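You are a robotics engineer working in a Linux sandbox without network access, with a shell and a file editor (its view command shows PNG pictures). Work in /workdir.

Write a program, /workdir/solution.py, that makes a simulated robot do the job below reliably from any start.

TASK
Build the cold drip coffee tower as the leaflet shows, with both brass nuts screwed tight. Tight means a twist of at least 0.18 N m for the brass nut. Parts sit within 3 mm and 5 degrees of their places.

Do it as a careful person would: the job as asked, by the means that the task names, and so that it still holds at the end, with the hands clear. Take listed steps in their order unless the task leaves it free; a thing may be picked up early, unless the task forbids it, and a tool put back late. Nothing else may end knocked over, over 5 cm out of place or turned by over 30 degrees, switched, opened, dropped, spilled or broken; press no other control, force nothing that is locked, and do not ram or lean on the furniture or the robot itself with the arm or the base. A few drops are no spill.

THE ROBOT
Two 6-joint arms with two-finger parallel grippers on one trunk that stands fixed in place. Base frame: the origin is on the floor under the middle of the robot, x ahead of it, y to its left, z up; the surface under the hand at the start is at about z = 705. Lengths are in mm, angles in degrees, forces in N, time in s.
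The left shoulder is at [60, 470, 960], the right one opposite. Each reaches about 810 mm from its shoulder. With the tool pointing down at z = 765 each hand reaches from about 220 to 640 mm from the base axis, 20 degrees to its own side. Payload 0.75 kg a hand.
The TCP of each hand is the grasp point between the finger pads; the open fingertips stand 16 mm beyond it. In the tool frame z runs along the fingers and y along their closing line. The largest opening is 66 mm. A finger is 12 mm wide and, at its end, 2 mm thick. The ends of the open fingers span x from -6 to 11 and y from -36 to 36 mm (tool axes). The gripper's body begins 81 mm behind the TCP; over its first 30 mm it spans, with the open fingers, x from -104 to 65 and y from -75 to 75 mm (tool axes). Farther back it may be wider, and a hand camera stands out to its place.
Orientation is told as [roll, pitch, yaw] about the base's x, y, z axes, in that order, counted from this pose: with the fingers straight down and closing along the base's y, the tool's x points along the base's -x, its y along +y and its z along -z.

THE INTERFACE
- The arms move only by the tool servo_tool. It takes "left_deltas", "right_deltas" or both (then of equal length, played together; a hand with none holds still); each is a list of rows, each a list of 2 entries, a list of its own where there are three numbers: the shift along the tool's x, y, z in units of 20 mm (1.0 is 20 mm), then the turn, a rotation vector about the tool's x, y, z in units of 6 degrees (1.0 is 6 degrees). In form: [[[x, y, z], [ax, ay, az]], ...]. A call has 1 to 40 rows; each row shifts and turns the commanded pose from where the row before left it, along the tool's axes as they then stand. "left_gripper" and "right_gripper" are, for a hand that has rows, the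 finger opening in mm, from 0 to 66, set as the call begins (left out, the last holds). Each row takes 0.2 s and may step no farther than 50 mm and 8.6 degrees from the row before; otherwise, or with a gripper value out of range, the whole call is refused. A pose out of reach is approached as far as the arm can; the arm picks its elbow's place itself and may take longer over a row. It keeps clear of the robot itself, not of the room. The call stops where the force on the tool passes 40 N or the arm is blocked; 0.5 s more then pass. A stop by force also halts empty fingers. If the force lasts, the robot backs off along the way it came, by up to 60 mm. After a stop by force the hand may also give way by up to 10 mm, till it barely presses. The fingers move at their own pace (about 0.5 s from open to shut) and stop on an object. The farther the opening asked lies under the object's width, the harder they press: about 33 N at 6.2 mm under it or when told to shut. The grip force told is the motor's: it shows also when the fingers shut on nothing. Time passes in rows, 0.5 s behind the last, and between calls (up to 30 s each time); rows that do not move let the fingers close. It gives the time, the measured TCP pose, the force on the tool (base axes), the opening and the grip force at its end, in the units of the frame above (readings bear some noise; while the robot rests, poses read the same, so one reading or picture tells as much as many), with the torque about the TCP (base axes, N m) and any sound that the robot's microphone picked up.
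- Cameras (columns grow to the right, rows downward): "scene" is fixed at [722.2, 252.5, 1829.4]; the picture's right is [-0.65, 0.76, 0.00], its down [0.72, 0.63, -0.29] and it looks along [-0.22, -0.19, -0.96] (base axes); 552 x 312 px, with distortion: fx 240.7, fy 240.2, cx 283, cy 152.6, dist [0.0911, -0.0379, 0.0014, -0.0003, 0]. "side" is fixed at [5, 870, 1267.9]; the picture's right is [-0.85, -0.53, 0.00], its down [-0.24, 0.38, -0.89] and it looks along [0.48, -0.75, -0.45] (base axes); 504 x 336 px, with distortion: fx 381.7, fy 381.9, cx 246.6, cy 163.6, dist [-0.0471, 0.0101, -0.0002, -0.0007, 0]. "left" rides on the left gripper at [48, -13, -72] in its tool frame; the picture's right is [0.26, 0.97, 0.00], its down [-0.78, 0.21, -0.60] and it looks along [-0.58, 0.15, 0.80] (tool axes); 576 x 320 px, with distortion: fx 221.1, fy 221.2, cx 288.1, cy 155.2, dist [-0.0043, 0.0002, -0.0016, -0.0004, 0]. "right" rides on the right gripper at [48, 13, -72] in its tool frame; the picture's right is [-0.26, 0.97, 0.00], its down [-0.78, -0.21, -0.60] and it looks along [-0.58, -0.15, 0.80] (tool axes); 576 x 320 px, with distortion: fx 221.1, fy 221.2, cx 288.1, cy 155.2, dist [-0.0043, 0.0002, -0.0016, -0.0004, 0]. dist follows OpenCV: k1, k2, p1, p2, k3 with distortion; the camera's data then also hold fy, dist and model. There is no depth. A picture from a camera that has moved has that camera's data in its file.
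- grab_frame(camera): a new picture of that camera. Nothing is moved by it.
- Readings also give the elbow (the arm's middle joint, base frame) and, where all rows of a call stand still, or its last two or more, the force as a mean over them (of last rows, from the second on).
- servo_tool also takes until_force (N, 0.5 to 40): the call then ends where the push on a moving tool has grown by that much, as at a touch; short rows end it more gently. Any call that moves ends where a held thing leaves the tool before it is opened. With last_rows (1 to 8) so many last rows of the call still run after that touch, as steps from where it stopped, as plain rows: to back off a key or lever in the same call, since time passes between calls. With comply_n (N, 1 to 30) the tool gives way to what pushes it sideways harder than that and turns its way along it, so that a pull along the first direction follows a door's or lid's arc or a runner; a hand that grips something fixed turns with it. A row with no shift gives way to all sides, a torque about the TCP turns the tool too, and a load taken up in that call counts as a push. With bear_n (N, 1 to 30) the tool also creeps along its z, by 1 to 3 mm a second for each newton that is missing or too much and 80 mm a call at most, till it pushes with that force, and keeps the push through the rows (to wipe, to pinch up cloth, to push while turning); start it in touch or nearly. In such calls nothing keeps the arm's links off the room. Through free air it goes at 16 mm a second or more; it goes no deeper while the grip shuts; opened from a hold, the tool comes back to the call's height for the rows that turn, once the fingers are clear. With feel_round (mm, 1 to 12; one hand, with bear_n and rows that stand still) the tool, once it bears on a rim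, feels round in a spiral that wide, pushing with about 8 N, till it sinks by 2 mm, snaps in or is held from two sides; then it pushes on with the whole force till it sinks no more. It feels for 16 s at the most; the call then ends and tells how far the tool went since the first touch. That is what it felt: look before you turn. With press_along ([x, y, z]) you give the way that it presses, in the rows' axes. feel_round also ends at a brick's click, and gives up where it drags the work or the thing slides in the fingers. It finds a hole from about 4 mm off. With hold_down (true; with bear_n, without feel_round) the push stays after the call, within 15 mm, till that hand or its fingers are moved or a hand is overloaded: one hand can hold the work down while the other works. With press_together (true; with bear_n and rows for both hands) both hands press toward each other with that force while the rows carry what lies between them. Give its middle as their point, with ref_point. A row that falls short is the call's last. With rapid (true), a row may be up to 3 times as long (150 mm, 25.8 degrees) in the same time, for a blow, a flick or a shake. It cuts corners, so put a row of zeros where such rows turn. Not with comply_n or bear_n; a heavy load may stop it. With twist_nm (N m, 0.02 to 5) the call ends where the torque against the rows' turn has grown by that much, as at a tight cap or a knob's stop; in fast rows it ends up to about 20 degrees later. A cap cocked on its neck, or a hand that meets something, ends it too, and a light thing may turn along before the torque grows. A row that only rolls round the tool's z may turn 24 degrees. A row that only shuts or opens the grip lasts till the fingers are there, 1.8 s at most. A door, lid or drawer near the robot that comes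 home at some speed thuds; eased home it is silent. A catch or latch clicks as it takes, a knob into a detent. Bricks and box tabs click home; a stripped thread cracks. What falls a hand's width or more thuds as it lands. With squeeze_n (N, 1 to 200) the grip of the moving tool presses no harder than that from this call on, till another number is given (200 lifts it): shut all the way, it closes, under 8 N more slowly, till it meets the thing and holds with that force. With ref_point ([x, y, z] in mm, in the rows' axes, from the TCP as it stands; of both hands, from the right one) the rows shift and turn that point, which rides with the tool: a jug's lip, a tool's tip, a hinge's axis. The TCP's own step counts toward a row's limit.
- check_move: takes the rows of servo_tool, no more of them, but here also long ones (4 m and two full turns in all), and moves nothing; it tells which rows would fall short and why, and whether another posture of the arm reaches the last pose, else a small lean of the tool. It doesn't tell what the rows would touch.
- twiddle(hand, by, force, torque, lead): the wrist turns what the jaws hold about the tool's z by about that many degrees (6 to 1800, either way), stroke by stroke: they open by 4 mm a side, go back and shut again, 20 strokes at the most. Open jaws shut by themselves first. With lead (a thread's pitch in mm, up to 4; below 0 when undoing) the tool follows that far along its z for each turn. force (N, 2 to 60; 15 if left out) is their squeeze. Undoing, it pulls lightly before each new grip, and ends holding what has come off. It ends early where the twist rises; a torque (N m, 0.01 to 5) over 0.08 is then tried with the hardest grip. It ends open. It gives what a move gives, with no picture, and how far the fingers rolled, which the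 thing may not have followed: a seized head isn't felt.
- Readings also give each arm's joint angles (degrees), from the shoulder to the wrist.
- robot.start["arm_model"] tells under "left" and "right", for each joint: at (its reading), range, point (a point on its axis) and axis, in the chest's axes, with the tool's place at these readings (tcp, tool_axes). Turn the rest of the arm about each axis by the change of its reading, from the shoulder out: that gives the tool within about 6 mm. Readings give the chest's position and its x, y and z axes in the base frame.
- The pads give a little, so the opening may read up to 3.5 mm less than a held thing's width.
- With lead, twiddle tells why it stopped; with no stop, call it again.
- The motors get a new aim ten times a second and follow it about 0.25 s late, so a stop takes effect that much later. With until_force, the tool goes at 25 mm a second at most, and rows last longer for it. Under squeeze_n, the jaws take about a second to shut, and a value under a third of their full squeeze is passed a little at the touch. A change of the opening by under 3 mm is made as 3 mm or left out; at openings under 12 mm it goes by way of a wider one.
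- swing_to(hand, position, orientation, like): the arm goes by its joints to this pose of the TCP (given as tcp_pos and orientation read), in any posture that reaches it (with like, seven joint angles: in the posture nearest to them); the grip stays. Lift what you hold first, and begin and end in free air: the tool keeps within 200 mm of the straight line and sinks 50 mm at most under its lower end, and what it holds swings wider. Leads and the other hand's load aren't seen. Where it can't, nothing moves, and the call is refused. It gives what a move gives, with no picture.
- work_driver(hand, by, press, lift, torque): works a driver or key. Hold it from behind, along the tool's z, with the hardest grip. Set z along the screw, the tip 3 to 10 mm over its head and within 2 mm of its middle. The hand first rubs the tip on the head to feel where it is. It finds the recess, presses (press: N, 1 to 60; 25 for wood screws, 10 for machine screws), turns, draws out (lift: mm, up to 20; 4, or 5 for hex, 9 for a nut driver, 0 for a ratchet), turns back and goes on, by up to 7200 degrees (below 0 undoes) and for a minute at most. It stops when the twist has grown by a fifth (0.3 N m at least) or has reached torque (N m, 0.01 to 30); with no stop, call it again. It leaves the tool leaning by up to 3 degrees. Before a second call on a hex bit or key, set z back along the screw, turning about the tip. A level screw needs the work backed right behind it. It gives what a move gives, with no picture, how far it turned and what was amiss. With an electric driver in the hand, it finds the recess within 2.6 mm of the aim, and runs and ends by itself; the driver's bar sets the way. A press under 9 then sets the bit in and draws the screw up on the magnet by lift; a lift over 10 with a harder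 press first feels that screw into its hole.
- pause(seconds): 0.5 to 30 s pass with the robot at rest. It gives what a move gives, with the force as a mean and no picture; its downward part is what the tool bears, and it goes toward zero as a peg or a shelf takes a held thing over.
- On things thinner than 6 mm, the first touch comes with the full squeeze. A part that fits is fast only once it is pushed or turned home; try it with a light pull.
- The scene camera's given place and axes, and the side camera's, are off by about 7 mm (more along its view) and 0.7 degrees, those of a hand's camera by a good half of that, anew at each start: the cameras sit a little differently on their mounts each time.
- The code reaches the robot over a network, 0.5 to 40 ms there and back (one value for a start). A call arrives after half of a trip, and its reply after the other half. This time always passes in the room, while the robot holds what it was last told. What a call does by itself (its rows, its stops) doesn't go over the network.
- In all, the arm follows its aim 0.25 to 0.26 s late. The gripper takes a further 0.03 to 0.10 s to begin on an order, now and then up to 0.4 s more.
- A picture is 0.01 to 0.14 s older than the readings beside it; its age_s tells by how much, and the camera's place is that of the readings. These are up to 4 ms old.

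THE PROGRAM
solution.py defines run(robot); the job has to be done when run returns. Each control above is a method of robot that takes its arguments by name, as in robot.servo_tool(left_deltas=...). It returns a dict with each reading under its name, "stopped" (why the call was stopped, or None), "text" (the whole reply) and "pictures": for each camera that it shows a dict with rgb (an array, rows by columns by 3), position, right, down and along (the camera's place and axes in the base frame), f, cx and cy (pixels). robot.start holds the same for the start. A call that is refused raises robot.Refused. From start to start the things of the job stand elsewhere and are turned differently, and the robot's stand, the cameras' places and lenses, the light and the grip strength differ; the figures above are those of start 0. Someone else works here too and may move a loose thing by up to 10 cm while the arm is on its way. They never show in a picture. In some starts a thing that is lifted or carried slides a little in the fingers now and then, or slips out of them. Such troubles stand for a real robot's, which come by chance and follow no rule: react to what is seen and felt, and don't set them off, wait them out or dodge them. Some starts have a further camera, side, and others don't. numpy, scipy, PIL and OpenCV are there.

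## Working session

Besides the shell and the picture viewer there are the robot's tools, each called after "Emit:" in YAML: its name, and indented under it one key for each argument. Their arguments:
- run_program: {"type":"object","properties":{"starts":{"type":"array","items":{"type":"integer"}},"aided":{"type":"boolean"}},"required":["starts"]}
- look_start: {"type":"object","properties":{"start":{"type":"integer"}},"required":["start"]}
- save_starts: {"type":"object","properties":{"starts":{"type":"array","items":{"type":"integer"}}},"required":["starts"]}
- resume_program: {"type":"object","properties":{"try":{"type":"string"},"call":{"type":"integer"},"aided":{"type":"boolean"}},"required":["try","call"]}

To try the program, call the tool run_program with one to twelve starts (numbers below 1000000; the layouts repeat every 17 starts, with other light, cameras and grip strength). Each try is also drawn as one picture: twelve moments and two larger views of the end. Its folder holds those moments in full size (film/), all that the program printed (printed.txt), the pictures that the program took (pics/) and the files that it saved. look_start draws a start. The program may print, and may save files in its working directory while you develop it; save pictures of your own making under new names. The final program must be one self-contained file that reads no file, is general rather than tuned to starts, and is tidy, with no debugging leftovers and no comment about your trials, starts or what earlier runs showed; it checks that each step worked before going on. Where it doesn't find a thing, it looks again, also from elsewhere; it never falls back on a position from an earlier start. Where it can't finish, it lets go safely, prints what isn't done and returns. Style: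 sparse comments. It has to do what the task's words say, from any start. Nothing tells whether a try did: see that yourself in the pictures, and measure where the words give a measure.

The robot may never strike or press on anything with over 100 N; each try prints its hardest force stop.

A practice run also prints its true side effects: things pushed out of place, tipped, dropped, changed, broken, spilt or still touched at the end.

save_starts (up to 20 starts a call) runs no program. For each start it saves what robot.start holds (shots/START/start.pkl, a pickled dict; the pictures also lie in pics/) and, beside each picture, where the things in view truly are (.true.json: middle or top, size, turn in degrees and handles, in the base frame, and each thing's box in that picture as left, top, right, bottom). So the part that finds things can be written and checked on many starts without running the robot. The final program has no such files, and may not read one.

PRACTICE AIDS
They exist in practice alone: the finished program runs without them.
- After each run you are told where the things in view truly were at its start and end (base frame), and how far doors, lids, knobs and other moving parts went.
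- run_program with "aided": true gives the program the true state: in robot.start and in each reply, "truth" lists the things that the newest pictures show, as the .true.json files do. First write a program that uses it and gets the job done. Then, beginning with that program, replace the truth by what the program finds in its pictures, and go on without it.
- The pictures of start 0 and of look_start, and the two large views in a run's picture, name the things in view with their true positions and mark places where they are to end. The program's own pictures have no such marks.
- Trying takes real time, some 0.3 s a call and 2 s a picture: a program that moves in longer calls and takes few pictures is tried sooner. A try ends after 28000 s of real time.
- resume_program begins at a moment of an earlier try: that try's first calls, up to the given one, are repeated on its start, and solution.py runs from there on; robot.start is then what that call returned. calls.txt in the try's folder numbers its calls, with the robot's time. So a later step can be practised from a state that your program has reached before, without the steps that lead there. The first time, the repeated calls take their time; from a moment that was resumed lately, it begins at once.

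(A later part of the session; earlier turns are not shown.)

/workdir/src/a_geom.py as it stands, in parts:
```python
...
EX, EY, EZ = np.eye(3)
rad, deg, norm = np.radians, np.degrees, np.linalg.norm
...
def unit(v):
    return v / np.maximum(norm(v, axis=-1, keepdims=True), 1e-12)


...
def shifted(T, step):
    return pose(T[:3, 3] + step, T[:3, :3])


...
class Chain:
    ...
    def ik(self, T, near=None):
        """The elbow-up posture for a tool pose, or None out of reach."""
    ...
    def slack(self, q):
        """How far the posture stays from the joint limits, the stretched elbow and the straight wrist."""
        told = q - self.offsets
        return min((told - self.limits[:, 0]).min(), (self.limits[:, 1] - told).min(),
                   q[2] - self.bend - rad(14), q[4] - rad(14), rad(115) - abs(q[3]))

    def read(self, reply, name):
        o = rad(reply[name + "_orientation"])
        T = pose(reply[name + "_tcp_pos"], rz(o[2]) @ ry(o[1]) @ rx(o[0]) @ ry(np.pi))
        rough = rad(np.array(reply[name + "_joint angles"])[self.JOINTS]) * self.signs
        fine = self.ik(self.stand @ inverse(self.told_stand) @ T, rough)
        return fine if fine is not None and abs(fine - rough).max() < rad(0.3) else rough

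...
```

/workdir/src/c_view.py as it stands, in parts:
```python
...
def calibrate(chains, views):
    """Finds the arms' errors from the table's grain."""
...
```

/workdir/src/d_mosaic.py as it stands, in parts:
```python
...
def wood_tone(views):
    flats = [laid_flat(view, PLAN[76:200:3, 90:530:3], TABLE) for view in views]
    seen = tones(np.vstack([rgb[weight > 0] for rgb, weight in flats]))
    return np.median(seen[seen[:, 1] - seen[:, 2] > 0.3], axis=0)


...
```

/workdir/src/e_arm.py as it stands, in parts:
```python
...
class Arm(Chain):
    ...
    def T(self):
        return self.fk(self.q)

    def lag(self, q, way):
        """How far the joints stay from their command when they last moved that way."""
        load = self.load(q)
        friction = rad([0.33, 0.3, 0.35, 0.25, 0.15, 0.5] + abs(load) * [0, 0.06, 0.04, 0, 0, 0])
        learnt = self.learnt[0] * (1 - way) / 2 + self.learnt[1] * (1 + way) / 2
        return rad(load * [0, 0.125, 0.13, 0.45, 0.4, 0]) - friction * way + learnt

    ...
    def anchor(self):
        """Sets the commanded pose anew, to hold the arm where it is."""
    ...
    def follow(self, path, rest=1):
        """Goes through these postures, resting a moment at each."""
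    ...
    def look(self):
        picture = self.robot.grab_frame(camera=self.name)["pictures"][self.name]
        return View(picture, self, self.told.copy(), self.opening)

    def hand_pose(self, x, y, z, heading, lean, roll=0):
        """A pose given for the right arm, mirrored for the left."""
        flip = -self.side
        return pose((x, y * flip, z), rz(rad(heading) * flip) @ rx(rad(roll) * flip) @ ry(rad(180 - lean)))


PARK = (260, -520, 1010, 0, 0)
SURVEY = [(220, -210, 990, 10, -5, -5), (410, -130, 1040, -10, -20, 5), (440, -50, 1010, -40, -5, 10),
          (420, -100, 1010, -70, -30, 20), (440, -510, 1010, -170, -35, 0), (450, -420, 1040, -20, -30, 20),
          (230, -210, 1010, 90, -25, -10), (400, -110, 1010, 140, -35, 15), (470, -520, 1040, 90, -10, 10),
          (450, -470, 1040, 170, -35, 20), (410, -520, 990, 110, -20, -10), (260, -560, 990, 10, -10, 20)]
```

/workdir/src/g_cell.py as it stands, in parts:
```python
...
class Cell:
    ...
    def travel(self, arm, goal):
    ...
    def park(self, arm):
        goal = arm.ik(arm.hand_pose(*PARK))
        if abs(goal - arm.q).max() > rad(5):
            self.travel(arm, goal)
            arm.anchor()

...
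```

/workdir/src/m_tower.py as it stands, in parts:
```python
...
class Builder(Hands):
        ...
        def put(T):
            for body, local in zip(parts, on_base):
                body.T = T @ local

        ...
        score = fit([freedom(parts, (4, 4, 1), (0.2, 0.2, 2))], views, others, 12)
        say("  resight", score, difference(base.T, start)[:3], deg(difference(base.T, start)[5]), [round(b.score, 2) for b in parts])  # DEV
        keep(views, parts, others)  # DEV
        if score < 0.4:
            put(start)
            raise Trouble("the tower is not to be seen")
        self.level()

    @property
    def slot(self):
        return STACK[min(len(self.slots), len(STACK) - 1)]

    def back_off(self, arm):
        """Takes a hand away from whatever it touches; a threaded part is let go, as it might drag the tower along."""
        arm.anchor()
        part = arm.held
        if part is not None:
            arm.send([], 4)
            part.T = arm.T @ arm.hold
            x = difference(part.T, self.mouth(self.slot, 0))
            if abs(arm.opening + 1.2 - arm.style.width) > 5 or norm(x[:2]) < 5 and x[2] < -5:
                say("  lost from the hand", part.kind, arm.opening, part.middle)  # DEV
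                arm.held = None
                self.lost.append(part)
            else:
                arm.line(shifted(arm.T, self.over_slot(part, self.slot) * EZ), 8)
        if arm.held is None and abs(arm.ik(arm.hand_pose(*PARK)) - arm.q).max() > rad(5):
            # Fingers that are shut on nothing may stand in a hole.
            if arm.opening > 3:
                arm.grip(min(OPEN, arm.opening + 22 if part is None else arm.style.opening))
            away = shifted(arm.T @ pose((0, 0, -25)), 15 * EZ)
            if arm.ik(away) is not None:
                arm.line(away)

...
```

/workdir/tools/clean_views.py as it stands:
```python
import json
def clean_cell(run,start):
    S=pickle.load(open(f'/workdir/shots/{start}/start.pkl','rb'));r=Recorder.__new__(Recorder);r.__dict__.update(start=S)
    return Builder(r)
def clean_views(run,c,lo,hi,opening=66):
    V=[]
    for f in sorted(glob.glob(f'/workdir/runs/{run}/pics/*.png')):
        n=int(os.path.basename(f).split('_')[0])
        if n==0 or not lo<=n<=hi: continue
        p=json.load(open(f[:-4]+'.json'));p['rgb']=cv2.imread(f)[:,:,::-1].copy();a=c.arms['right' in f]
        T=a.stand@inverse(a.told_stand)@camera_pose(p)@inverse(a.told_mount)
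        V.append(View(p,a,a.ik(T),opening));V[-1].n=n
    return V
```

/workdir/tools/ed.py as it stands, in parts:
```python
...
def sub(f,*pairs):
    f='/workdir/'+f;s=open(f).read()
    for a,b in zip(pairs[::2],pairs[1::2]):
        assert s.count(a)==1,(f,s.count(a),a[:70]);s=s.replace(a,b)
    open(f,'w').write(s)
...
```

```bash
cd /workdir && cat tools/t99.py; echo ------; cat tools/load.py; echo ------; cat tools/t86b.py; echo -----; cat dev/rec.py; echo ----; cat dev/full.py; ls dev tools shots ck | head -150
```

```text
exec(open('/workdir/tools/load.py').read())
for f in sorted(glob.glob('/workdir/shots/*/start.pkl'),key=lambda f:int(f.split('/')[-2]))+sorted(glob.glob('/workdir/runs/03*/log.pkl')):
    S=pickle.load(open(f,'rb'));o=[]
    for h in('left','right'):
        c=Chain(S,h);q=c.read(S,h);T=c.fk(q);up=c.ik(shifted(T,max(1010-T[2,3],0)*EZ))
        o.append(f'{T[:3,3].round()} el {deg(q[2]-c.bend):.0f} -> {up is not None and round(deg(up[2]-c.bend))}')
    print(f.split('/')[-2],*o)
------
import pickle,glob,os,sys,time
os.environ['OMP_NUM_THREADS']='1';os.environ['OPENBLAS_NUM_THREADS']='1'
import numpy as np
for f in sorted(glob.glob('/workdir/src/[a-y]_*.py')): exec(compile(open(f).read(),f,'exec'))
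np.set_printoptions(precision=2,suppress=True,linewidth=220)
def old_views(run,pick=None):
    D=pickle.load(open(f'/workdir/runs/{run}/log.pkl','rb'));C={h:Chain(D['start'],h) for h in('left','right')}
    P=[l for l in D['log'] if l['kind']=='pic' and l['cam'] in C]
    V=[View(l['pic'],C[l['cam']],C[l['cam']].read(l['read'],l['cam']),l['read'][l['cam']+'_opening']) for l in (P if pick is None else [P[i] for i in pick])]
    return D,C,V
def show_cal():
    x,s=calibrate.info
    for k in(0,12): print(' off',deg(x[k:k+6]),'+-',deg(s[k:k+6]),'mount',x[k+6:k+9],deg(x[k+9:k+12]),'+-',s[k+6:k+9],deg(s[k+9:k+12]))
    print(' play rms',deg(x[24:-1].reshape(-1,6).std(0)),'table',x[-1].round(2),s[-1].round(2))
def mont(ims,name,cols=4):
    ims=list(ims)
    while len(ims)%cols: ims.append(ims[0]*0)
    cv2.imwrite(name,np.vstack([np.hstack(ims[k:k+cols]) for k in range(0,len(ims),cols)])[:,:,::-1])
def draw(view,bodies,T=None,scale=4,crop=None,others=(),pad=14,size=None,gamma=1,dots=True):
    T=view.T if T is None else T
    U=[outline(b,view,T,list(bodies)+list(others)+list(getattr(view,'hidden',[])),2.)[1] for b in bodies];A=np.vstack(U)
    if crop is None or len(A)==0: l,t,r,b=0,0,*view.size
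    if crop is True and len(A):
        c=(A.min(0)+A.max(0))/2;h=(A.max(0)-A.min(0)).max()/2+pad;l,t=c-h;r,b=c+h
    elif crop is not None and crop is not True: l,t,r,b=crop
    if size: scale=size/(r-l)
    M=np.array([[scale,0,-l*scale],[0,scale,-t*scale]],float)
    src=view.rgb if gamma==1 else (255*(view.rgb/255.)**gamma).astype(np.uint8)
    im=cv2.warpAffine(src,M,(size,size) if size else (int((r-l)*scale),int((b-t)*scale)),flags=cv2.INTER_CUBIC)
    if dots:
      for k,u in enumerate(U):
        for p in (u-[l,t])*scale: cv2.circle(im,(int(p[0]*8),int(p[1]*8)),8,[(255,0,255),(0,255,0),(0,0,255),(255,0,0),(0,255,255)][k%5],-1,cv2.LINE_AA,3)
    return im
def run4():
    D,C,V=old_views('004_start13');cal=pickle.load(open('/workdir/runs/004_start13/cal.pkl','rb'))
    for c,(o,m) in zip(C.values(),cal[-2:]): c.offsets,c.mount=o,m
    for v,p in zip(V,cal): v.play=p;v.locate()
    return D,C,V
KIND={'amber jar':'jar','jar strainer':'strainer','grounds cup':'cup','stemmed filter':'filter','drip spreader':'spreader','water tank':'tank','needle valve':'valve','tank lid':'lid','tower shelf':'shelf','brass sleeve':'sleeve','brass nut':'nut','drip tower base':'base','glassware board':'board','tower parts board':'board'}
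def true_body(t):
    k=KIND[t['name']];return Body(k,pose([t['centre'][0],t['centre'][1],t['centre'][2]-t['size'][2]/2 if k!='board' else 705],rz(rad(t['yaw']))))
def read_log(run):
    f=open(glob.glob(f'/workdir/runs/{run}*/log.pkl')[0] if not os.path.exists(f'/workdir/runs/{run}/log.pkl') else f'/workdir/runs/{run}/log.pkl','rb');S=pickle.load(f);L=[]
    while True:
        try:L.append(pickle.load(f))
        except Exception:break
    return S,L
def log_views(run,n=None):
    S,L=read_log(run);C={h:Chain(S,h) for h in('left','right')};last=S;V=[];TR={}
    for name,k,r in L:
        if isinstance(r,str):continue
        if 'time' in r:last=r
        if name=='grab_frame' and k['camera'] in C:
            h=k['camera'];V.append(View(r['pictures'][h],C[h],C[h].read(last,h),last[h+'_opening']));V[-1].truth=r.get('truth')
            for t in r.get('truth',[]):
                if t['name'] in KIND: TR[t['name'],tuple(np.round(np.array(t['centre'])/10))]=t
            if len(V)==n:break
    return S,C,V,list(TR.values())
def check_truth(V,TR,kinds=('tank','strainer','shelf','cup','sleeve','filter','lid','spreader','base')):
    B=[true_body(t) for t in TR];o=[]
    for b,tt in zip(B,TR):
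        if tt['tilt'] or b.kind not in kinds:continue
        vs=sorted([v for v in V if v.sees(v.project(b.middle[None])[0])[0]],key=lambda v:norm(v.T[:3,3]-b.middle))[:12]
        m=b.middle;fit([freedom([b],(3,3,3),(.3,.3,1))],vs,B);o.append(f'{b.kind[:3]}{b.middle-m}'.replace('  ',' '))
    print('  ',*o)
exec(compile(open('/workdir/dev/rec.py').read(),'rec','exec'))
def offline_cell(run,cls=None):
    S,C,V,TR=log_views(run);_,L=read_log(run)
    class Fake: start=S
    r=Recorder.__new__(Recorder);r.__dict__.update(start=S)
    cell=(cls or Cell)(r);V=V[:12]+V[16:28] if len(V)==32 else V[:24]
    for v in V: v.chain=cell.arms[v.chain is C['right']]
    cell.views=V;f=f'/workdir/runs/{run}/M.pkl'
    global table_matches
    tm=table_matches
    if not os.path.exists(f): pickle.dump(tm(V),open(f,'wb'))
    table_matches=lambda v:pickle.load(open(f,'rb'))
    cell.counts=calibrate(cell.arms,V);table_matches=tm
    last=[x for x in L if not isinstance(x[2],str) and 'time' in x[2]][-1][2]
    for a in cell.arms:a.note(last)
    return cell,TR
def meridian(v,b,cam=None,s=.12,wide=36,x0=0,zr=None,gamma=.75):
    cam=v.T if cam is None else cam
    e=apply(inverse(b.T),cam[:3,3])-[x0,0,0];side=unit(np.cross(EZ,e));z0,z1=zr or (-4,b.shape.height+4)
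    U,W=np.meshgrid(np.arange(-wide,wide,s),np.arange(z1,z0,-s));pts=U[...,None]*side+W[...,None]*EZ+[x0,0,0]
    im=cv2.remap((255*(v.rgb/255.)**gamma).astype(np.uint8),v.project(apply(b.T,pts),cam)[0].astype(np.float32),None,cv2.INTER_CUBIC)
    o=im.copy()
    for a in range(-wide//5*5+5,wide,5):
        x=int((a+wide)/s);cv2.line(o,(x,0),(x,im.shape[0]),(0,255,0) if a%10 else (255,0,0),1)
        if a%10==0:cv2.putText(im,str(a),(x+2,12),0,.4,(0,0,255))
    for a in range(int(z0)//5*5+5,int(z1),5):
        y=int((z1-a)/s);cv2.line(o,(0,y),(im.shape[1],y),(0,255,0) if a%10 else (255,0,0),1)
        if a%10==0:cv2.putText(im,str(a),(2,y-2),0,.4,(0,0,255))
    return cv2.addWeighted(im,.7,o,.3,0),e
def rowimg(ims):
    h=max(i.shape[0] for i in ims);return np.hstack([np.pad(i,((0,h-i.shape[0]),(0,4),(0,0))) for i in ims])
def colimg(ims,name):
    w=max(i.shape[1] for i in ims);cv2.imwrite(name,np.vstack([np.pad(i,((0,4),(0,w-i.shape[1]),(0,0))) for i in ims])[:,:,::-1])
def hough(pairs,R,Z,s=.25,x0=0,vis=True):
    r,z=np.meshgrid(R,Z);H=np.zeros(r.shape);N=H+1e-9
    for v,b in pairs:
        g=[cv2.Sobel(v.smooth,-1,1-k,k,ksize=1) for k in(0,1)];eye=apply(inverse(b.T),v.T[:3,3]);h=np.zeros(r.shape);n=h.copy()
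        for a in np.linspace(0,2*np.pi,60,endpoint=False):
            P=np.stack([x0+r*np.cos(a),r*np.sin(a),z],-1);uv=v.project(apply(b.T,P))[0];t=unit(v.project(apply(b.T,P+[-.1*np.sin(a),.1*np.cos(a),0]))[0]-uv)
            gx,gy=[cv2.remap(x,uv.astype(np.float32),None,cv2.INTER_LINEAR) for x in g]
            m=norm(gx*t[...,1:]-gy*t[...,:1],axis=2);w=v.sees(uv)*1.
            if vis: w*=~b.shape.blocks(P.reshape(-1,3),eye,1.5).reshape(r.shape)
            h+=w*np.sqrt(m);n+=w
        H+=h;N+=n
    return H/(N+12)
def heat(H,R,Z,sh,px=10,x0=0):
    s=R[1]-R[0];k=px*s;im=cv2.applyColorMap(np.uint8(255*np.clip((H/H.max()-.25)/.75,0,1)),cv2.COLORMAP_INFERNO)[::-1,:,::-1]
    im=cv2.resize(np.ascontiguousarray(im),None,fx=k,fy=k,interpolation=cv2.INTER_CUBIC)
    for r,z,x in sh.rings:
        if x==x0:cv2.drawMarker(im,(int((r-R[0]+s/2)*px),int((Z[-1]-z+s/2)*px)),(0,255,255),0,7)
    return im
def peaks(H,R,Z,n=9):
    from scipy.ndimage import maximum_filter
    i,j=np.nonzero(H==maximum_filter(H,7));o=np.argsort(-H[i,j])[:n]
    return ' '.join(f'({R[j[k]]:.1f},{Z[i[k]]:.1f}|{H[i[k],j[k]]:.1f})' for k in o)
def kept(run,k): return load(glob.glob(f'/workdir/runs/{run}*/kept{k:04d}.pkl')[0])
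def show_kept(run,ks,name,scale=1.5,cols=2,crop=None):
    ims=[]
    for k in ks:
        n,V,B,O=kept(run,k)
        for v in V:
            im=draw(v,B,v.fitted,scale,crop,O,gamma=.8);cv2.putText(im,f'{k} call {n} {v.chain.name}',(5,18),0,.6,(255,255,0),2);ims.append(im)
    mont(ims,name,cols)
def lag_data(run):
    S,L=read_log(run);cell=load('ck/cell0.pkl');out=[];aim={};hist={}
    for n,(name,k,r) in enumerate(L):
        if isinstance(r,str):continue
        for a in cell.arms:
            h=a.name
            if name=='swing_to' and k['hand']==h:
                o=rad(k['orientation']);aim[h]=pose(k['position'],rz(o[2])@ry(o[1])@rx(o[0])@ry(np.pi));hist[h]=[]
            if name=='servo_tool' and h+'_deltas' in k and h in aim:
                qs=[]
                for s,t in k[h+'_deltas']:
                    aim[h]=aim[h]@pose(np.array(s)*20,rot(rad(np.array(t)*6)));qs.append(a.ik(aim[h]))
                if any(q is None for q in qs): continue
                q=a.read(r,h);out.append(dict(n=n,arm=h,q=q,cmd=np.array(qs),aim=aim[h],T=a.fk(q),load=a.load(q),r=r))
    return out
def survey_run(s): return f'012_start{s}' if s<6 else f'026_start{s}'
def truth(s):
    import json
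    T={}
    for f in glob.glob(f'/workdir/shots/{s%17}/pics/*.true.json'):
        for t in json.load(open(f))['things']:
            if t['name'] in KIND: T[t['name'],tuple(t['centre'])]=t
    return list(T.values())
def cached_calibrate(s,cell):
    global table_matches
    f=f'/workdir/ck/M{s}.pkl';tm=table_matches
    if not os.path.exists(f): pickle.dump(tm(cell.views),open(f,'wb'))
    M=pickle.load(open(f,'rb'));table_matches=lambda v:M
    c=calibrate(cell.arms,cell.views);table_matches=tm;return c,M
def raw_cell(s,cls=None):
    S,C,V,TR=log_views(survey_run(s));_,L=read_log(survey_run(s))
    r=Recorder.__new__(Recorder);r.__dict__.update(start=S)
    cell=(cls or Builder)(r);V=V[:12]+V[16:28] if len(V)==32 else V[:24]
    for v in V: v.chain=cell.arms[v.chain is C['right']]
    cell.views=V
    last=[x for x in L if not isinstance(x[2],str) and 'time' in x[2]][-1][2]
    for a in cell.arms:a.note(last)
    return cell,TR
def cal_error(cell,TR):
    B=[true_body(t) for t in TR];E=[]
    for b,tt in zip(B,TR):
        if tt['tilt'] or b.kind not in ('tank','strainer','shelf','cup','sleeve','lid','spreader','base','nut'):continue
        for arm in cell.arms:
            b=true_body(tt)
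            vs=sorted([v for v in cell.views if v.chain is arm and v.sees(v.project(b.middle[None])[0])[0] and norm(v.T[:3,3]-b.middle)<480],key=lambda v:norm(v.T[:3,3]-b.middle))[:8]
            if len(vs)<3: continue
            m=b.middle;fit([freedom([b],(4,4,4),(.3,.3,1))],vs,[x for x in B if norm(x.middle-m)>1]);E.append(np.r_[b.middle-m,b.score])
    E=np.array(E);return f'err mean {E[:,:3].mean(0)} sd {E[:,:3].std(0)} max {abs(E[:,:3]).max(0)} score {E[:,3].mean():.2f}'
def fresh(c):
    new=Builder.__new__(Builder)
    S=pickle.load(open('/workdir/runs/028_start34/log.pkl','rb'));r=Recorder.__new__(Recorder);r.__dict__.update(start=S)
    d=Builder(r).__dict__
    for k,v in d.items():
        if k not in c.__dict__: setattr(c,k,v)
    c.fixtures=d['fixtures']+[f for f in c.fixtures if f.kind in('clutter','socket')]
    return c
def stocked(s,near=True):
    f=f'/workdir/ck/stock{s}.pkl'
    if not os.path.exists(f):
        c=load(f'/workdir/ck/cal{s}.pkl');c.things=load(f'/workdir/ck/found{s}.pkl')
        for a in c.arms:a.wood=wood_tone([v for v in c.views if v.chain is a])
        c.fixtures=[Body("clutter",np.eye(4),Clutter(c.views,c.things))]+[Body("socket",b.T,SOCKETS[b.kind]) for b in c.things if b.kind in SOCKETS and b.tilt<rad(8)]
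        c.views=[next(v for v in c.views if v.chain is a) for a in c.arms];dump(c,f)
    c=fresh(load(f));c.tower=[b for b in c.things if b.kind=='base'];c.slots=[];c.level()
    if near: c.tower[0].T=c.site()
    for a in c.arms: a.told=a.ik(a.hand_pose(*PARK))-a.offsets
    return c
def pic_views(run,cell,n=24):
    import json
    S,L=read_log(run);d=glob.glob(f'/workdir/runs/{run}*')[0]
    F=[f for f in sorted(glob.glob(d+'/pics/*.png')) if not os.path.basename(f).startswith('000')];V=[];last=S;k=0
    for name,kw,r in L:
        if isinstance(r,str):continue
        if 'time' in r:last=r
        if name=='grab_frame':
            h=kw['camera'];f=F[k];k+=1;assert h in f,(f,h)
            p=json.load(open(f[:-4]+'.json'));p['rgb']=cv2.imread(f)[:,:,::-1].copy();a=cell.arms[h=='right']
            V.append(View(p,a,a.read(last,h),last[h+'_opening']))
            if len(V)==n:break
    return V
def surveyed(run):
    f=f'/workdir/ck/sv_{run}.pkl'
    if not os.path.exists(f):
        S,L=read_log(run);r=Recorder.__new__(Recorder);r.__dict__.update(start=S)
        c=Builder(r);c.views=pic_views(run,c);calibrate(c.arms,c.views)
        for a in c.arms:a.wood=wood_tone([v for v in c.views if v.chain is a]);a.told=a.ik(a.hand_pose(*PARK))-a.offsets
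        dump(c,f)
    return load(f)

def stocked(s,near=True):
    f=f'/workdir/ck/stockB{s}.pkl'
    if not os.path.exists(f):
        c=fresh(load(f'/workdir/ck/cal{s}.pkl'));c.things=load(f'/workdir/ck/found{s}.pkl')
        for a in c.arms:a.wood=wood_tone([v for v in c.views if v.chain is a])
        c.chart();c.views=[next(v for v in c.views if v.chain is a) for a in c.arms];dump(c,f)
    c=load(f);c.tower=[b for b in c.things if b.kind=='base'];c.slots=[];c.level();c.clutter.fence(c.things)
    for a in c.arms: a.told=a.ik(a.hand_pose(*PARK))-a.offsets
    c.start=c.tower[0].T
    if near: c.tower[0].T=c.site()
    return c
------
exec(open('/workdir/tools/load.py').read());exec(open('/workdir/tools/clean_views.py').read())
c=load('ck/c86.pkl');f=[b for b in c.things if b.kind=='filter'][0];a=c.arms[0];others=[b for b in c.things if b is not f]
V=c.extra;print([v.n for v in V])
for name,W in (('first',V[:4]),('all',V)):
    plan=patch(np.array([513,395]),210);image_at=functools.cache(lambda z: mosaic(W, plan, TABLE + z))
    print(name,[(p.round(),round(float(l),2)) for p,t,l in itertools.islice(proposals('filter',plan,image_at,others,remote(others,plan)),10)])
    for half in (12,24):
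        t0=time.time();b=locate('filter',np.r_[629,472,TABLE],leanings(94,108),W,others,half);print(b.middle,deg(b.tilt),b.T[:3,2],b.score,b.seen,b.merit,time.time()-t0)
f.T=b.T;c.clutter.fence(c.things)
for st in styles('filter'):
    t,m=c.comfort(a,f,st,np.arange(len(st.grasps)),rising(f.T),True);k=m.argmax();T=f.T@spin(t[k])@st.grasps[k];print(m.max(),T[:3,2],T[:3,0],m.round())
d=c.rearrangement(f,c.stations(STACK[4]));print(d and d.merit)
mont([draw(v,[b],None,crop=True,size=300,others=others) for v in V if len(outline(b,v,v.T,[b])[1])],'v/a.png',5)
im=image_at(9)[...,:3];im=np.nan_to_num(im)+a.wood;rgb=np.exp(np.stack([im[...,0]+im[...,1]-(im[...,1]+im[...,2])/3,im[...,0]-(im[...,1]+im[...,2])/3,im[...,0]+im[...,2]-(im[...,1]+im[...,2])/3],-1))-12
cv2.imwrite('v/b.png',cv2.resize(rgb.clip(0,255).astype(np.uint8)[::-1,::-1,::-1],None,fx=4,fy=4))
-----


import sys, pickle, time as _time, traceback, os, io, glob
np.set_printoptions(precision=2, suppress=True, linewidth=220)
class Recorder:
    def __init__(s, robot, n=0):
        s.robot, s.start, s.Refused, s.n = robot, robot.start, robot.Refused, n
        s.f = open('log.pkl', 'wb'); pickle.dump(robot.start, s.f); s.last = robot.start; s.truth = robot.start.get('truth', []); s.t = robot.start['time']
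    def __getattr__(s, name):
        if name.startswith('__'): raise AttributeError(name)
        def f(**k):
            s.n += 1
            try: r = getattr(s.robot, name)(**k)
            except s.Refused as e:
                pickle.dump((name, k, str(e)), s.f); raise
            pickle.dump((name, k, {a:b for a,b in r.items() if a!='pictures'}), s.f); s.f.flush(); s.last = r
            if r.get('stopped'): print('  STOP', s.n, r['stopped'], '|', r['text'][-200:].replace('\n',' '), flush=True)
            elif any(w in r.get('text','').lower() for w in ('sound','heard','thud','click','crack')): print('  SOUND', s.n, [l for l in r['text'].split('\n') if any(w in l.lower() for w in ('sound','heard','thud','click','crack'))], flush=True)
            if 'truth' in r: s.truth = r['truth']
            if 'time' in r: s.t = r['time']
            return r
        return f
KIND={'amber jar':'jar','jar strainer':'strainer','grounds cup':'cup','stemmed filter':'filter','drip spreader':'spreader','water tank':'tank','needle valve':'valve','tank lid':'lid','tower shelf':'shelf','brass sleeve':'sleeve','brass nut':'nut','drip tower base':'base','glassware board':'board','tower parts board':'board'}
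def true_body(t):
    k=KIND[t['name']];return Body(k,pose([t['centre'][0],t['centre'][1],t['centre'][2]-t['size'][2]/2 if k!='board' else 705],rz(rad(t['yaw']))))
class _P(pickle.Pickler):
    def persistent_id(s,o):
        if isinstance(o,type) and globals().get(o.__name__) is o: return ('c',o.__name__)
        if isinstance(o,Recorder): return ('r',)
        if isinstance(o,Shape):
            for k,v in SHAPES.items():
                if v is o: return ('s',k)
class _U(pickle.Unpickler):
    def persistent_load(s,p):
        return globals().get(p[1]) if p[0]=='c' else s.robot if p[0]=='r' else SHAPES[p[1]]
def _get(v): return {k:x for k,x in v.__dict__.items() if k not in('smooth','ridges')}
def _set(v,d): v.__dict__.update(d);v.ridges=None;v.smooth=cv2.GaussianBlur(v.rgb.astype(np.float32),(0,0),0.5)
View.__getstate__=_get;View.__setstate__=_set
def dump(o,name):
    with open(name,'wb') as f:_P(f).dump(o)
def load(name,robot=None):
    with open(name,'rb') as f:
        u=_U(f);u.robot=robot;return u.load()
KEPT=[];ROBOT=[None]
def say(*a):
    print(f'{ROBOT[0].n:4d}' if ROBOT[0] else '',*[round(float(x),2) if isinstance(x,(float,np.floating)) else x for x in a],flush=True)
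def keep(views,bodies,others):
    if not ROBOT[0]: return
    vs=[copy.copy(v) for v in views]
    for v in vs: c=v.chain;v.chain=Chain.__new__(Chain);v.chain.__dict__.update({k:x for k,x in c.__dict__.items() if k not in('arms','robot','held')})
    dump((ROBOT[0].n,vs,[Body(b.kind,b.T) for b in bodies],[Body(b.kind,b.T,b.shape) for b in others if b not in bodies]),f'kept{ROBOT[0].n:04d}.pkl')
def troubled(cell,t):
    print(f'!! TROUBLE call {ROBOT[0].n} t {ROBOT[0].t:.0f}: {t} @',' > '.join(f.name for f in traceback.extract_tb(t.__traceback__)[1:]),flush=True)
    if not isinstance(t,Trouble): traceback.print_exception(t,file=sys.stdout)
    cell.n=ROBOT[0].n;dump(cell,f'ck_trouble{cell.n}.pkl')
def checkpoint(cell,name):
    cell.n=ROBOT[0].n;dump(cell,f'ck_{name}.pkl');print(f'== checkpoint {name} call {cell.n} t {ROBOT[0].t:.0f} cpu {_time.process_time():.0f}',flush=True)
def resume(robot,file):
    robot=ROBOT[0]=Recorder(robot);cell=load(glob.glob('/workdir/'+file)[0],robot);robot.n=getattr(cell,'n',0)
    for k,v in dict(tried=[],goal=None,setbacks=0).items(): cell.__dict__.setdefault(k,v)
    cell.fixtures=list(TRUNK)+[f for f in cell.fixtures if f.kind in('clutter','socket')]
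    for a in cell.arms: a.note(robot.start)
    for a in cell.arms: a.anchor()
    return cell
def seed(cell,TR):
    cell.things=[true_body(t) for t in TR]
    for b,t in zip(cell.things,TR):
        vs=sorted([v for v in cell.views if v.sees(v.project(b.middle[None])[0])[0]],key=lambda v:norm(v.T[:3,3]-b.middle))[:12]
        for _ in(0,1):fit([freedom([b],(4,4,1.5 if t['tilt'] else .3),(10,10,1) if t['tilt'] else (.1,.1,1))],vs,cell.things)
    cell.tower=[b for b in cell.things if b.kind=='base'];cell.level()
def quiet(): print('\n'+' '*2000)
----
def run(robot):
    robot=ROBOT[0]=Recorder(robot);cell=Builder(robot)
    try: cell.build();print('DONE',robot.t)
    except MISHAPS as t: traceback.print_exc(file=sys.stdout);cell.give_up();print('GAVE UP',t)
    except Exception: traceback.print_exc(file=sys.stdout)
    quiet()
ck:
M0.pkl
M1.pkl
M10.pkl
M11.pkl
M12.pkl
M13.pkl
M14.pkl
M15.pkl
M16.pkl
M2.pkl
M3.pkl
M4.pkl
M5.pkl
M6.pkl
M7.pkl
M8.pkl
M9.pkl
c86.pkl
cal0.pkl
cal1.pkl
cal10.pkl
cal11.pkl
cal12.pkl
cal13.pkl
cal14.pkl
cal15.pkl
cal16.pkl
cal2.pkl
cal3.pkl
cal4.pkl
cal5.pkl
cal6.pkl
cal7.pkl
cal8.pkl
cal9.pkl
cell0.pkl
found0.pkl
found1.pkl
found10.pkl
found11.pkl
found12.pkl
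found13.pkl
found14.pkl
found15.pkl
found16.pkl
found2.pkl
found3.pkl
found4.pkl
found5.pkl
found6.pkl
found7.pkl
found8.pkl
found9.pkl
keepout.pkl
meas0.pkl
meas1.pkl
meas10.pkl
meas11.pkl
meas12.pkl
meas13.pkl
meas14.pkl
meas15.pkl
meas16.pkl
meas2.pkl
meas3.pkl
meas4.pkl
meas5.pkl
meas6.pkl
meas7.pkl
meas8.pkl
meas9.pkl
stock0.pkl
stock1.pkl
stock10.pkl
stock11.pkl
stock12.pkl
stock13.pkl
stock14.pkl
stock15.pkl
stock16.pkl
stock2.pkl
stock3.pkl
stock4.pkl
stock5.pkl
stock6.pkl
stock7.pkl
stock8.pkl
stock9.pkl
stockB0.pkl
stockB1.pkl
stockB10.pkl
stockB11.pkl
stockB12.pkl
stockB13.pkl
stockB14.pkl
stockB15.pkl
stockB16.pkl
stockB2.pkl
stockB3.pkl
stockB4.pkl
stockB5.pkl
stockB6.pkl
stockB7.pkl
stockB8.pkl
stockB9.pkl
sv_032_start33.pkl
sv_032_start39.pkl
sv_032_start42.pkl
sv_032_start43.pkl
sv_033_start51.pkl
sv_033_start52.pkl
sv_033_start53.pkl
sv_033_start54.pkl
sv_033_start55.pkl
sv_033_start63.pkl
sv_033_start64.pkl
sv_033_start65.pkl
true0.pkl
true1.pkl
true10.pkl
true11.pkl
true12.pkl
true13.pkl
true14.pkl
true15.pkl
true16.pkl
true2.pkl
true3.pkl
true4.pkl
true5.pkl
true6.pkl
true7.pkl
true8.pkl
true9.pkl

dev:
c1.py
full.py
p1.py
p2.py
p3.py
p4.py
p5.py
probe_lib.py
q1.py
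q2.py
q3.py
q4.py
q5.py
```

Emit:
save_starts:
  starts: [500,501,502,503,504,505,506,507,508,509,510,511,512,513,514,515,516,517,518,519]

```text
shots/500: start.pkl, pics/000_scene.true.json, pics/000_right.true.json, pics/000_left.true.json, pics/000_side.true.json
shots/501: start.pkl, pics/000_scene.true.json, pics/000_right.true.json, pics/000_left.true.json, pics/000_side.true.json
shots/502: start.pkl, pics/000_scene.true.json, pics/000_right.true.json, pics/000_left.true.json, pics/000_side.true.json
shots/503: start.pkl, pics/000_scene.true.json, pics/000_right.true.json, pics/000_left.true.json, pics/000_side.true.json
shots/504: start.pkl, pics/000_scene.true.json, pics/000_right.true.json, pics/000_left.true.json, pics/000_side.true.json
shots/505: start.pkl, pics/000_scene.true.json, pics/000_right.true.json, pics/000_left.true.json, pics/000_side.true.json
shots/506: start.pkl, pics/000_scene.true.json, pics/000_right.true.json, pics/000_left.true.json, pics/000_side.true.json
shots/507: start.pkl, pics/000_scene.true.json, pics/000_right.true.json, pics/000_left.true.json, pics/000_side.true.json
shots/508: start.pkl, pics/000_scene.true.json, pics/000_right.true.json, pics/000_left.true.json, pics/000_side.true.json
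shots/509: start.pkl, pics/000_scene.true.json, pics/000_right.true.json, pics/000_left.true.json, pics/000_side.true.json
shots/510: start.pkl, pics/000_scene.true.json, pics/000_right.true.json, pics/000_left.true.json, pics/000_side.true.json
shots/511: start.pkl, pics/000_scene.true.json, pics/000_right.true.json, pics/000_left.true.json, pics/000_side.true.json
shots/512: start.pkl, pics/000_scene.true.json, pics/000_right.true.json, pics/000_left.true.json, pics/000_side.true.json
shots/513: start.pkl, pics/000_scene.true.json, pics/000_right.true.json, pics/000_left.true.json, pics/000_side.true.json
shots/514: start.pkl, pics/000_scene.true.json, pics/000_right.true.json, pics/000_left.true.json, pics/000_side.true.json
shots/515: start.pkl, pics/000_scene.true.json, pics/000_right.true.json, pics/000_left.true.json, pics/000_side.true.json
shots/516: start.pkl, pics/000_scene.true.json, pics/000_right.true.json, pics/000_left.true.json, pics/000_side.true.json
shots/517: start.pkl, pics/000_scene.true.json, pics/000_right.true.json, pics/000_left.true.json, pics/000_side.true.json
shots/518: start.pkl, pics/000_scene.true.json, pics/000_right.true.json, pics/000_left.true.json, pics/000_side.true.json
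shots/519: start.pkl, pics/000_scene.true.json, pics/000_right.true.json, pics/000_left.true.json, pics/000_side.true.json
```

```bash
cd /workdir && cp -r src src_old10 && python tools/t99.py
```

```text
0 [384. 163. 960.] el 71 -> 63 [ 324. -141. 1032.] el 67 -> 67
1 [347.  60. 977.] el 50 -> 44 [ 381. -316. 1024.] el 85 -> 85
2 [396. 131. 952.] el 62 -> 53 [ 311. -169. 1044.] el 73 -> 73
3 [330. 127. 991.] el 69 -> 66 [ 369. -197. 1038.] el 69 -> 69
4 [ 333.  119. 1038.] el 59 -> 59 [ 333. -116. 1038.] el 58 -> 58
5 [ 284.   53. 1056.] el 44 -> 44 [ 454. -306.  967.] el 76 -> 70
6 [427. 247. 971.] el 75 -> 69 [ 347.  -56. 1003.] el 43 -> 42
7 [ 322.  146. 1029.] el 69 -> 69 [ 367. -199. 1001.] el 76 -> 74
8 [394. 134. 961.] el 62 -> 54 [ 385. -160.  984.] el 67 -> 63
9 [ 336.  108. 1004.] el 62 -> 61 [ 355. -219.  955.] el 88 -> 80
10 [ 378.  235. 1012.] el 78 -> 78 [ 337. -104. 1036.] el 54 -> 54
11 [414. 226. 961.] el 76 -> 68 [ 390. -144.  955.] el 66 -> 58
12 [397. 326. 990.] el 88 -> 85 [343. -77. 971.] el 57 -> 50
13 [ 282.   66. 1052.] el 50 -> 50 [ 430. -249.  966.] el 75 -> 68
14 [287.  -4. 925.] el 47 -> 29 [ 376. -393.  959.] el 101 -> 94
15 [388. 153. 963.] el 68 -> 60 [ 312. -167. 1053.] el 71 -> 71
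16 [409.  76. 956.] el 42 -> 29 [ 475. -369.  968.] el 76 -> 69
86 [341.  88. 973.] el 60 -> 54 [ 475. -360.  984.] el 73 -> 69
99 [352.  -0. 991.] el 9 -> False [ 318. -325.  967.] el 106 -> 100
500 [385. 159. 972.] el 68 -> 62 [ 325. -137. 1016.] el 69 -> 69
501 [ 322.  145. 1028.] el 69 -> 69 [ 325. -136. 1052.] el 62 -> 62
502 [ 341.   92. 1004.] el 56 -> 55 [ 374. -184. 1004.] el 71 -> 70
503 [435. 277. 961.] el 78 -> 71 [ 280.  -71. 1055.] el 51 -> 51
504 [ 320.  150. 1034.] el 69 -> 69 [ 314. -162. 1042.] el 71 -> 71
505 [489. 324. 949.] el 70 -> 61 [ 342.  -82. 1000.] el 54 -> 52
506 [328. 132. 996.] el 70 -> 68 [ 370. -191.  977.] el 77 -> 72
507 [ 288.   10. 1055.] el 20 -> 20 [ 408. -346. 1048.] el 78 -> 78
508 [378. 178. 967.] el 74 -> 68 [ 323. -143. 1034.] el 67 -> 67
509 [347.  60. 977.] el 50 -> 43 [ 361. -209. 1055.] el 69 -> 69
510 [336. 110. 975.] el 66 -> 61 [ 433. -223.  967.] el 70 -> 63
511 [ 346.   69. 1024.] el 43 -> 43 [ 352. -225. 1019.] el 80 -> 80
512 [331. 124. 994.] el 68 -> 66 [ 376. -240.  968.] el 85 -> 79
513 [380. 175. 957.] el 75 -> 67 [ 367. -200.  979.] el 79 -> 74
514 [418. 209. 964.] el 72 -> 64 [ 371. -189.  991.] el 74 -> 71
515 [ 348.   58. 1030.] el 37 -> 37 [ 384. -270. 1012.] el 81 -> 81
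516 [ 356.  219. 1019.] el 78 -> 78 [ 339.  -96. 1015.] el 56 -> 56
517 [ 333.  120. 1032.] el 60 -> 60 [ 328. -128.  998.] el 69 -> 67
518 [341.  89. 999.] el 56 -> 54 [ 373. -187. 1011.] el 71 -> 71
519 [ 281.   69. 1055.] el 51 -> 51 [ 459. -302.  970.] el 74 -> 68Traceback (most recent call last):
  File "/workdir/tools/t99.py", line 5, in <module>
    c=Chain(S,h);q=c.read(S,h);T=c.fk(q);up=c.ik(shifted(T,max(1010-T[2,3],0)*EZ))
  File "/workdir/src/a_geom.py", line 149, in __init__
    self.told_mount = inverse(tool) @ camera_pose(start["pictures"][name])
                                                  ~~~~~~~~~~~~~~~~~^^^^^^
KeyError: 'left'
```

```bash
cd /workdir && python - <<'E'
exec(open('tools/ed.py').read())
put('src/g_cell.py','survey','''    def withdraw(self, arm):
        """Takes a hand from wherever it starts to its parking place, high over the table."""
        with contextlib.suppress(Trouble):
            arm.anchor()
        up, inward = max(1010 - arm.T[2, 3], 0) * EZ, unit((arm.shoulder - arm.T[:3, 3]) * [1, 1, 0])
        lifted = [arm.ik(shifted(arm.T, up + back * inward)) for back in range(0, 200, 25)]
        with contextlib.suppress(Trouble):
            arm.follow([q for q in lifted if q is not None and arm.slack(q) > 0][:1] + [arm.parking])
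        arm.anchor()

    def survey(self):
        """Looks over the table with both hands and calibrates the arms on those pictures."""
        for arm in self.arms:
            self.withdraw(arm)
        for arm in self.arms:
            for place in SURVEY:
                with contextlib.suppress(Trouble):
                    arm.follow([arm.ik(arm.hand_pose(*place))], rest=2)
                self.views.append(arm.look())
            arm.follow([arm.parking])
        calibrate(self.arms, self.views)
        for arm in self.arms:
            arm.anchor()
            arm.wood = wood_tone([view for view in self.views if view.chain is arm])
''',indent=4)
sub('src/g_cell.py','''        goal = arm.ik(arm.hand_pose(*PARK))
        if abs(goal - arm.q).max() > rad(5):
            self.travel(arm, goal)''','''        if not arm.parked:
            self.travel(arm, arm.parking)''')
sub('src/m_tower.py','''if arm.held is None and abs(arm.ik(arm.hand_pose(*PARK)) - arm.q).max() > rad(5):''','''if arm.held is None and not arm.parked:''')
sub('src/e_arm.py','''    def lag(self, q, way):''','''    @property
    def parking(self):
        return self.ik(self.hand_pose(*PARK))

    @property
    def parked(self):
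        return abs(self.parking - self.q).max() < rad(5)

    def lag(self, q, way):''')
E
sed -n 88,125p src/g_cell.py; cat tools/ed.py; cat mk.sh final.sh
grep -h -A3 "STOP" runs/03[0-4]*/printed.txt | grep -E "STOP|lost from" | cut -c1-150 | head -80
```

```text
            say("    astray")  # DEV
            arm.anchor()
        stops = [arm.q, goal]
        if norm((arm.fk(goal) - arm.T)[:2, 3]) > 110:
            stops[1:1] = [self.raised(arm, q) for q in stops]
        arm.follow([q for a, b in zip(stops, stops[1:]) if (a != b).any() for q in self.route(arm, a, b)] or [goal])

    def park(self, arm):
        if not arm.parked:
            self.travel(arm, arm.parking)
            arm.anchor()

    def withdraw(self, arm):
        """Takes a hand from wherever it starts to its parking place, high over the table."""
        with contextlib.suppress(Trouble):
            arm.anchor()
        up, inward = max(1010 - arm.T[2, 3], 0) * EZ, unit((arm.shoulder - arm.T[:3, 3]) * [1, 1, 0])
        lifted = [arm.ik(shifted(arm.T, up + back * inward)) for back in range(0, 200, 25)]
        with contextlib.suppress(Trouble):
            arm.follow([q for q in lifted if q is not None and arm.slack(q) > 0][:1] + [arm.parking])
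        arm.anchor()

    def survey(self):
        """Looks over the table with both hands and calibrates the arms on those pictures."""
        for arm in self.arms:
            self.withdraw(arm)
        for arm in self.arms:
            for place in SURVEY:
                with contextlib.suppress(Trouble):
                    arm.follow([arm.ik(arm.hand_pose(*place))], rest=2)
                self.views.append(arm.look())
            arm.follow([arm.parking])
        calibrate(self.arms, self.views)
        for arm in self.arms:
            arm.anchor()
            arm.wood = wood_tone([view for view in self.views if view.chain is arm])

    def overview(self):
import re
def sub(f,*pairs):
    f='/workdir/'+f;s=open(f).read()
    for a,b in zip(pairs[::2],pairs[1::2]):
        assert s.count(a)==1,(f,s.count(a),a[:70]);s=s.replace(a,b)
    open(f,'w').write(s)
def put(f,name,new,indent=4):
    "replace def/method by name"
    f='/workdir/'+f;s=open(f).read();p=' '*indent
    m=re.search(rf'^{p}def {name}\(.*?(?=^ {{0,{indent}}}\S|\Z)',s,re.S|re.M);assert m,name
    old=m.group(0);tail=old[len(old.rstrip('\n')):]
    s=s[:m.start()]+(new.strip('\n')+tail if new.strip() else '')+s[m.end():]
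    open(f,'w').write(s)
#!/bin/sh
# usage: mk.sh [dev files...]  -> solution.py
cd /workdir && cat src/[a-y]_*.py "$@" > solution.py && python -c "compile(open('solution.py').read(),'s','exec')"
#!/bin/sh
cd /workdir && cat src/[a-y]_*.py | python -c "
import sys,re
t=sys.stdin.read()
t=t.replace('        self.go_on()  # DEV\n\n','')
t=''.join(l for l in t.splitlines(True) if not l.rstrip().endswith('# DEV'))
compile(t,'s','exec');open('solution.py','w').write(t)"
  STOP 467 stopped in row 6 (right hand): the held thing left the tool; the commanded pose is now the measured one |  [-0.1, -0.1, 959.9] chest axes: 
 471   lost from the hand nut 0.0 [ 262.76 -257.6   840.51]
  STOP 802 stopped in row 3 (left hand): the held thing left the tool; the commanded pose is now the measured one | est position: [-0.1, -0.1, 959.9] 
  STOP 385 stopped in row 4 (right hand): the held thing left the tool; the commanded pose is now the measured one | st position: [-0.0, -0.1, 959.9] 
 391   lost from the hand shelf 0.0 [360.01  -7.49 952.64]
  STOP 553 stopped in row 3 (left hand): the held thing left the tool; the commanded pose is now the measured one | est position: [-0.0, -0.1, 959.9] 
  STOP 121 stopped in row 7 (left hand): the held thing left the tool; the commanded pose is now the measured one | hest position: [0.1, -0.0, 960.0] 
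 124   lost from the hand strainer 0.0 [435.51 417.35 768.49]
  STOP 144 stopped in row 5 (left hand): the held thing left the tool; the commanded pose is now the measured one | est position: [-0.0, -0.1, 960.0] 
 147   lost from the hand strainer 0.0 [367.38 333.84 754.72]
  STOP 176 stopped in row 7 (left hand): the held thing left the tool; the commanded pose is now the measured one | est position: [-0.0, -0.1, 960.0] 
 179   lost from the hand strainer 0.0 [369.41 332.28 769.43]
  STOP 329 stopped in row 3 (left hand): the held thing left the tool; the commanded pose is now the measured one | est position: [-0.0, -0.1, 960.0] 
  STOP 119 stopped in row 39 (left hand): the held thing left the tool; the commanded pose is now the measured one | st position: [-0.0, -0.2, 960.0] 
 122   lost from the hand strainer 0.0 [346.33   5.17 818.55]
  STOP 538 stopped in row 3 (left hand): the held thing left the tool; the commanded pose is now the measured one | [-0.1, -0.2, 960.0] chest axes: [[
  STOP 579 stopped in row 3 (left hand): the held thing left the tool; the commanded pose is now the measured one | est position: [-0.0, -0.2, 960.0] 
  STOP 635 stopped in row 3 (left hand): the held thing left the tool; the commanded pose is now the measured one | ition: [-0.1, -0.2, 960.0] chest a
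  STOP 677 stopped in row 3 (left hand): the held thing left the tool; the commanded pose is now the measured one | est position: [-0.0, -0.2, 960.0] 
  STOP 984 stopped in row 3 (right hand): the held thing left the tool; the commanded pose is now the measured one | st position: [-0.0, -0.2, 960.0] 
  STOP 1023 stopped in row 3 (right hand): the held thing left the tool; the commanded pose is now the measured one | st position: [-0.0, -0.2, 960.0]
  STOP 1063 stopped in row 3 (right hand): the held thing left the tool; the commanded pose is now the measured one | st position: [-0.0, -0.2, 960.0]
  STOP 1219 stopped in row 4 (left hand): the force on the tool passed its limit at 40 N (the readings are from after the stop); the commanded pose is
  STOP 1510 stopped in row 6 (left hand): the held thing left the tool; the commanded pose is now the measured one | st axes: [[1.0, 0.0, 0.0], [0.0, 
1513   lost from the hand lid 0.0 [274.7  -26.31 965.33]
  STOP 531 stopped in row 3 (left hand): the held thing left the tool; the commanded pose is now the measured one | hest position: [0.1, -0.1, 959.9] 
  STOP 89 stopped in row 7 (left hand): the held thing left the tool; the commanded pose is now the measured one | hest position: [-0.1, 0.1, 960.1] c
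  92   lost from the hand jar 0.0 [493.1  253.41 788.66]
  STOP 574 stopped in row 3 (right hand): the held thing left the tool; the commanded pose is now the measured one | hest position: [0.1, 0.2, 959.9] 
  STOP 597 stopped in row 3 (right hand): the held thing left the tool; the commanded pose is now the measured one | hest position: [0.1, 0.2, 959.9] 
  STOP 630 stopped in row 3 (right hand): the held thing left the tool; the commanded pose is now the measured one | hest position: [0.1, 0.2, 959.9] 
  STOP 663 stopped in row 3 (right hand): the held thing left the tool; the commanded pose is now the measured one | hest position: [0.1, 0.2, 959.9] 
  STOP 687 stopped in row 3 (right hand): the held thing left the tool; the commanded pose is now the measured one | hest position: [0.1, 0.2, 959.9] 
  STOP 721 stopped in row 3 (right hand): the held thing left the tool; the commanded pose is now the measured one | hest position: [0.1, 0.2, 959.9] 
  STOP 909 stopped in row 3 (right hand): the held thing left the tool; the commanded pose is now the measured one | hest position: [0.1, 0.2, 959.9] 
  STOP 89 stopped in row 7 (left hand): the held thing left the tool; the commanded pose is now the measured one | hest position: [0.1, -0.1, 960.0] c
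  92   lost from the hand jar 0.0 [467.35 240.26 791.05]
  STOP 240 stopped in row 5 (right hand): the held thing left the tool; the commanded pose is now the measured one | st position: [-0.1, -0.0, 960.0] 
 244   lost from the hand shelf 0.0 [ 475.6  -323.73  755.07]
  STOP 424 stopped in row 5 (right hand): the held thing left the tool; the commanded pose is now the measured one | st position: [-0.1, -0.0, 959.9] 
 428   lost from the hand nut 0.0 [ 520.81 -459.2   835.64]
  STOP 378 stopped in row 6 (right hand): the held thing left the tool; the commanded pose is now the measured one | hest position: [0.1, 0.1, 959.9] 
 382   lost from the hand shelf 0.0 [ 535.46 -225.25  760.96]
  STOP 411 stopped in row 19 (right hand): the force on the tool passed its limit at 40 N (the readings are from after the stop); the commanded pose i
  STOP 448 stopped in row 14 (right hand): the force on the tool passed its limit at 47 N (the readings are from after the stop); the commanded pose i
  STOP 383 stopped in row 3 (right hand): the force on the tool passed its limit at 47 N (the readings are from after the stop); the commanded pose is
  STOP 482 stopped in row 15 (right hand): the held thing left the tool; the commanded pose is now the measured one |  axes: [[1.0, 0.0, 0.0], [0.0, 1
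  STOP 230 stopped in row 12 (right hand): the force on the tool passed its limit at 60 N (the readings are from after the stop); the commanded pose i
  STOP 237 stopped in row 5 (right hand): the force on the tool passed its limit at 40 N (the readings are from after the stop); the commanded pose is
  STOP 351 stopped in row 6 (left hand): the held thing left the tool; the commanded pose is now the measured one | st axes: [[1.0, 0.0, 0.0], [0.0, 1
 354   lost from the hand spreader 0.0 [218.04 353.58 759.08]
  STOP 576 stopped in row 4 (right hand): the held thing left the tool; the commanded pose is now the measured one | t axes: [[1.0, 0.0, 0.0], [0.0, 1
 582   lost from the hand shelf 0.0 [345.66 -11.3  907.99]
  STOP 753 stopped in row 4 (left hand): the held thing left the tool; the commanded pose is now the measured one | est position: [-0.1, -0.2, 960.0] 
 756   lost from the hand tank 0.0 [412.54 302.   856.92]
  STOP 819 stopped in row 7 (right hand): the held thing left the tool; the commanded pose is now the measured one | st position: [-0.1, -0.2, 960.0] 
 823   lost from the hand valve 0.0 [ 272.23 -199.12  808.69]
  STOP 553 stopped in row 6 (right hand): the held thing left the tool; the commanded pose is now the measured one | hest position: [0.0, 0.1, 960.0] 
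 557   lost from the hand nut 0.0 [ 369.65 -405.44  755.76]
  STOP 175 stopped in row 6 (right hand): the held thing left the tool; the commanded pose is now the measured one | est position: [0.1, -0.0, 960.0] 
 179   lost from the hand shelf 0.0 [ 537.74 -224.25  769.29]
  STOP 849 stopped in row 7 (left hand): the held thing left the tool; the commanded pose is now the measured one | hest position: [0.1, -0.0, 960.0] 
 852   lost from the hand tank 0.0 [494.19 244.59 787.31]
```

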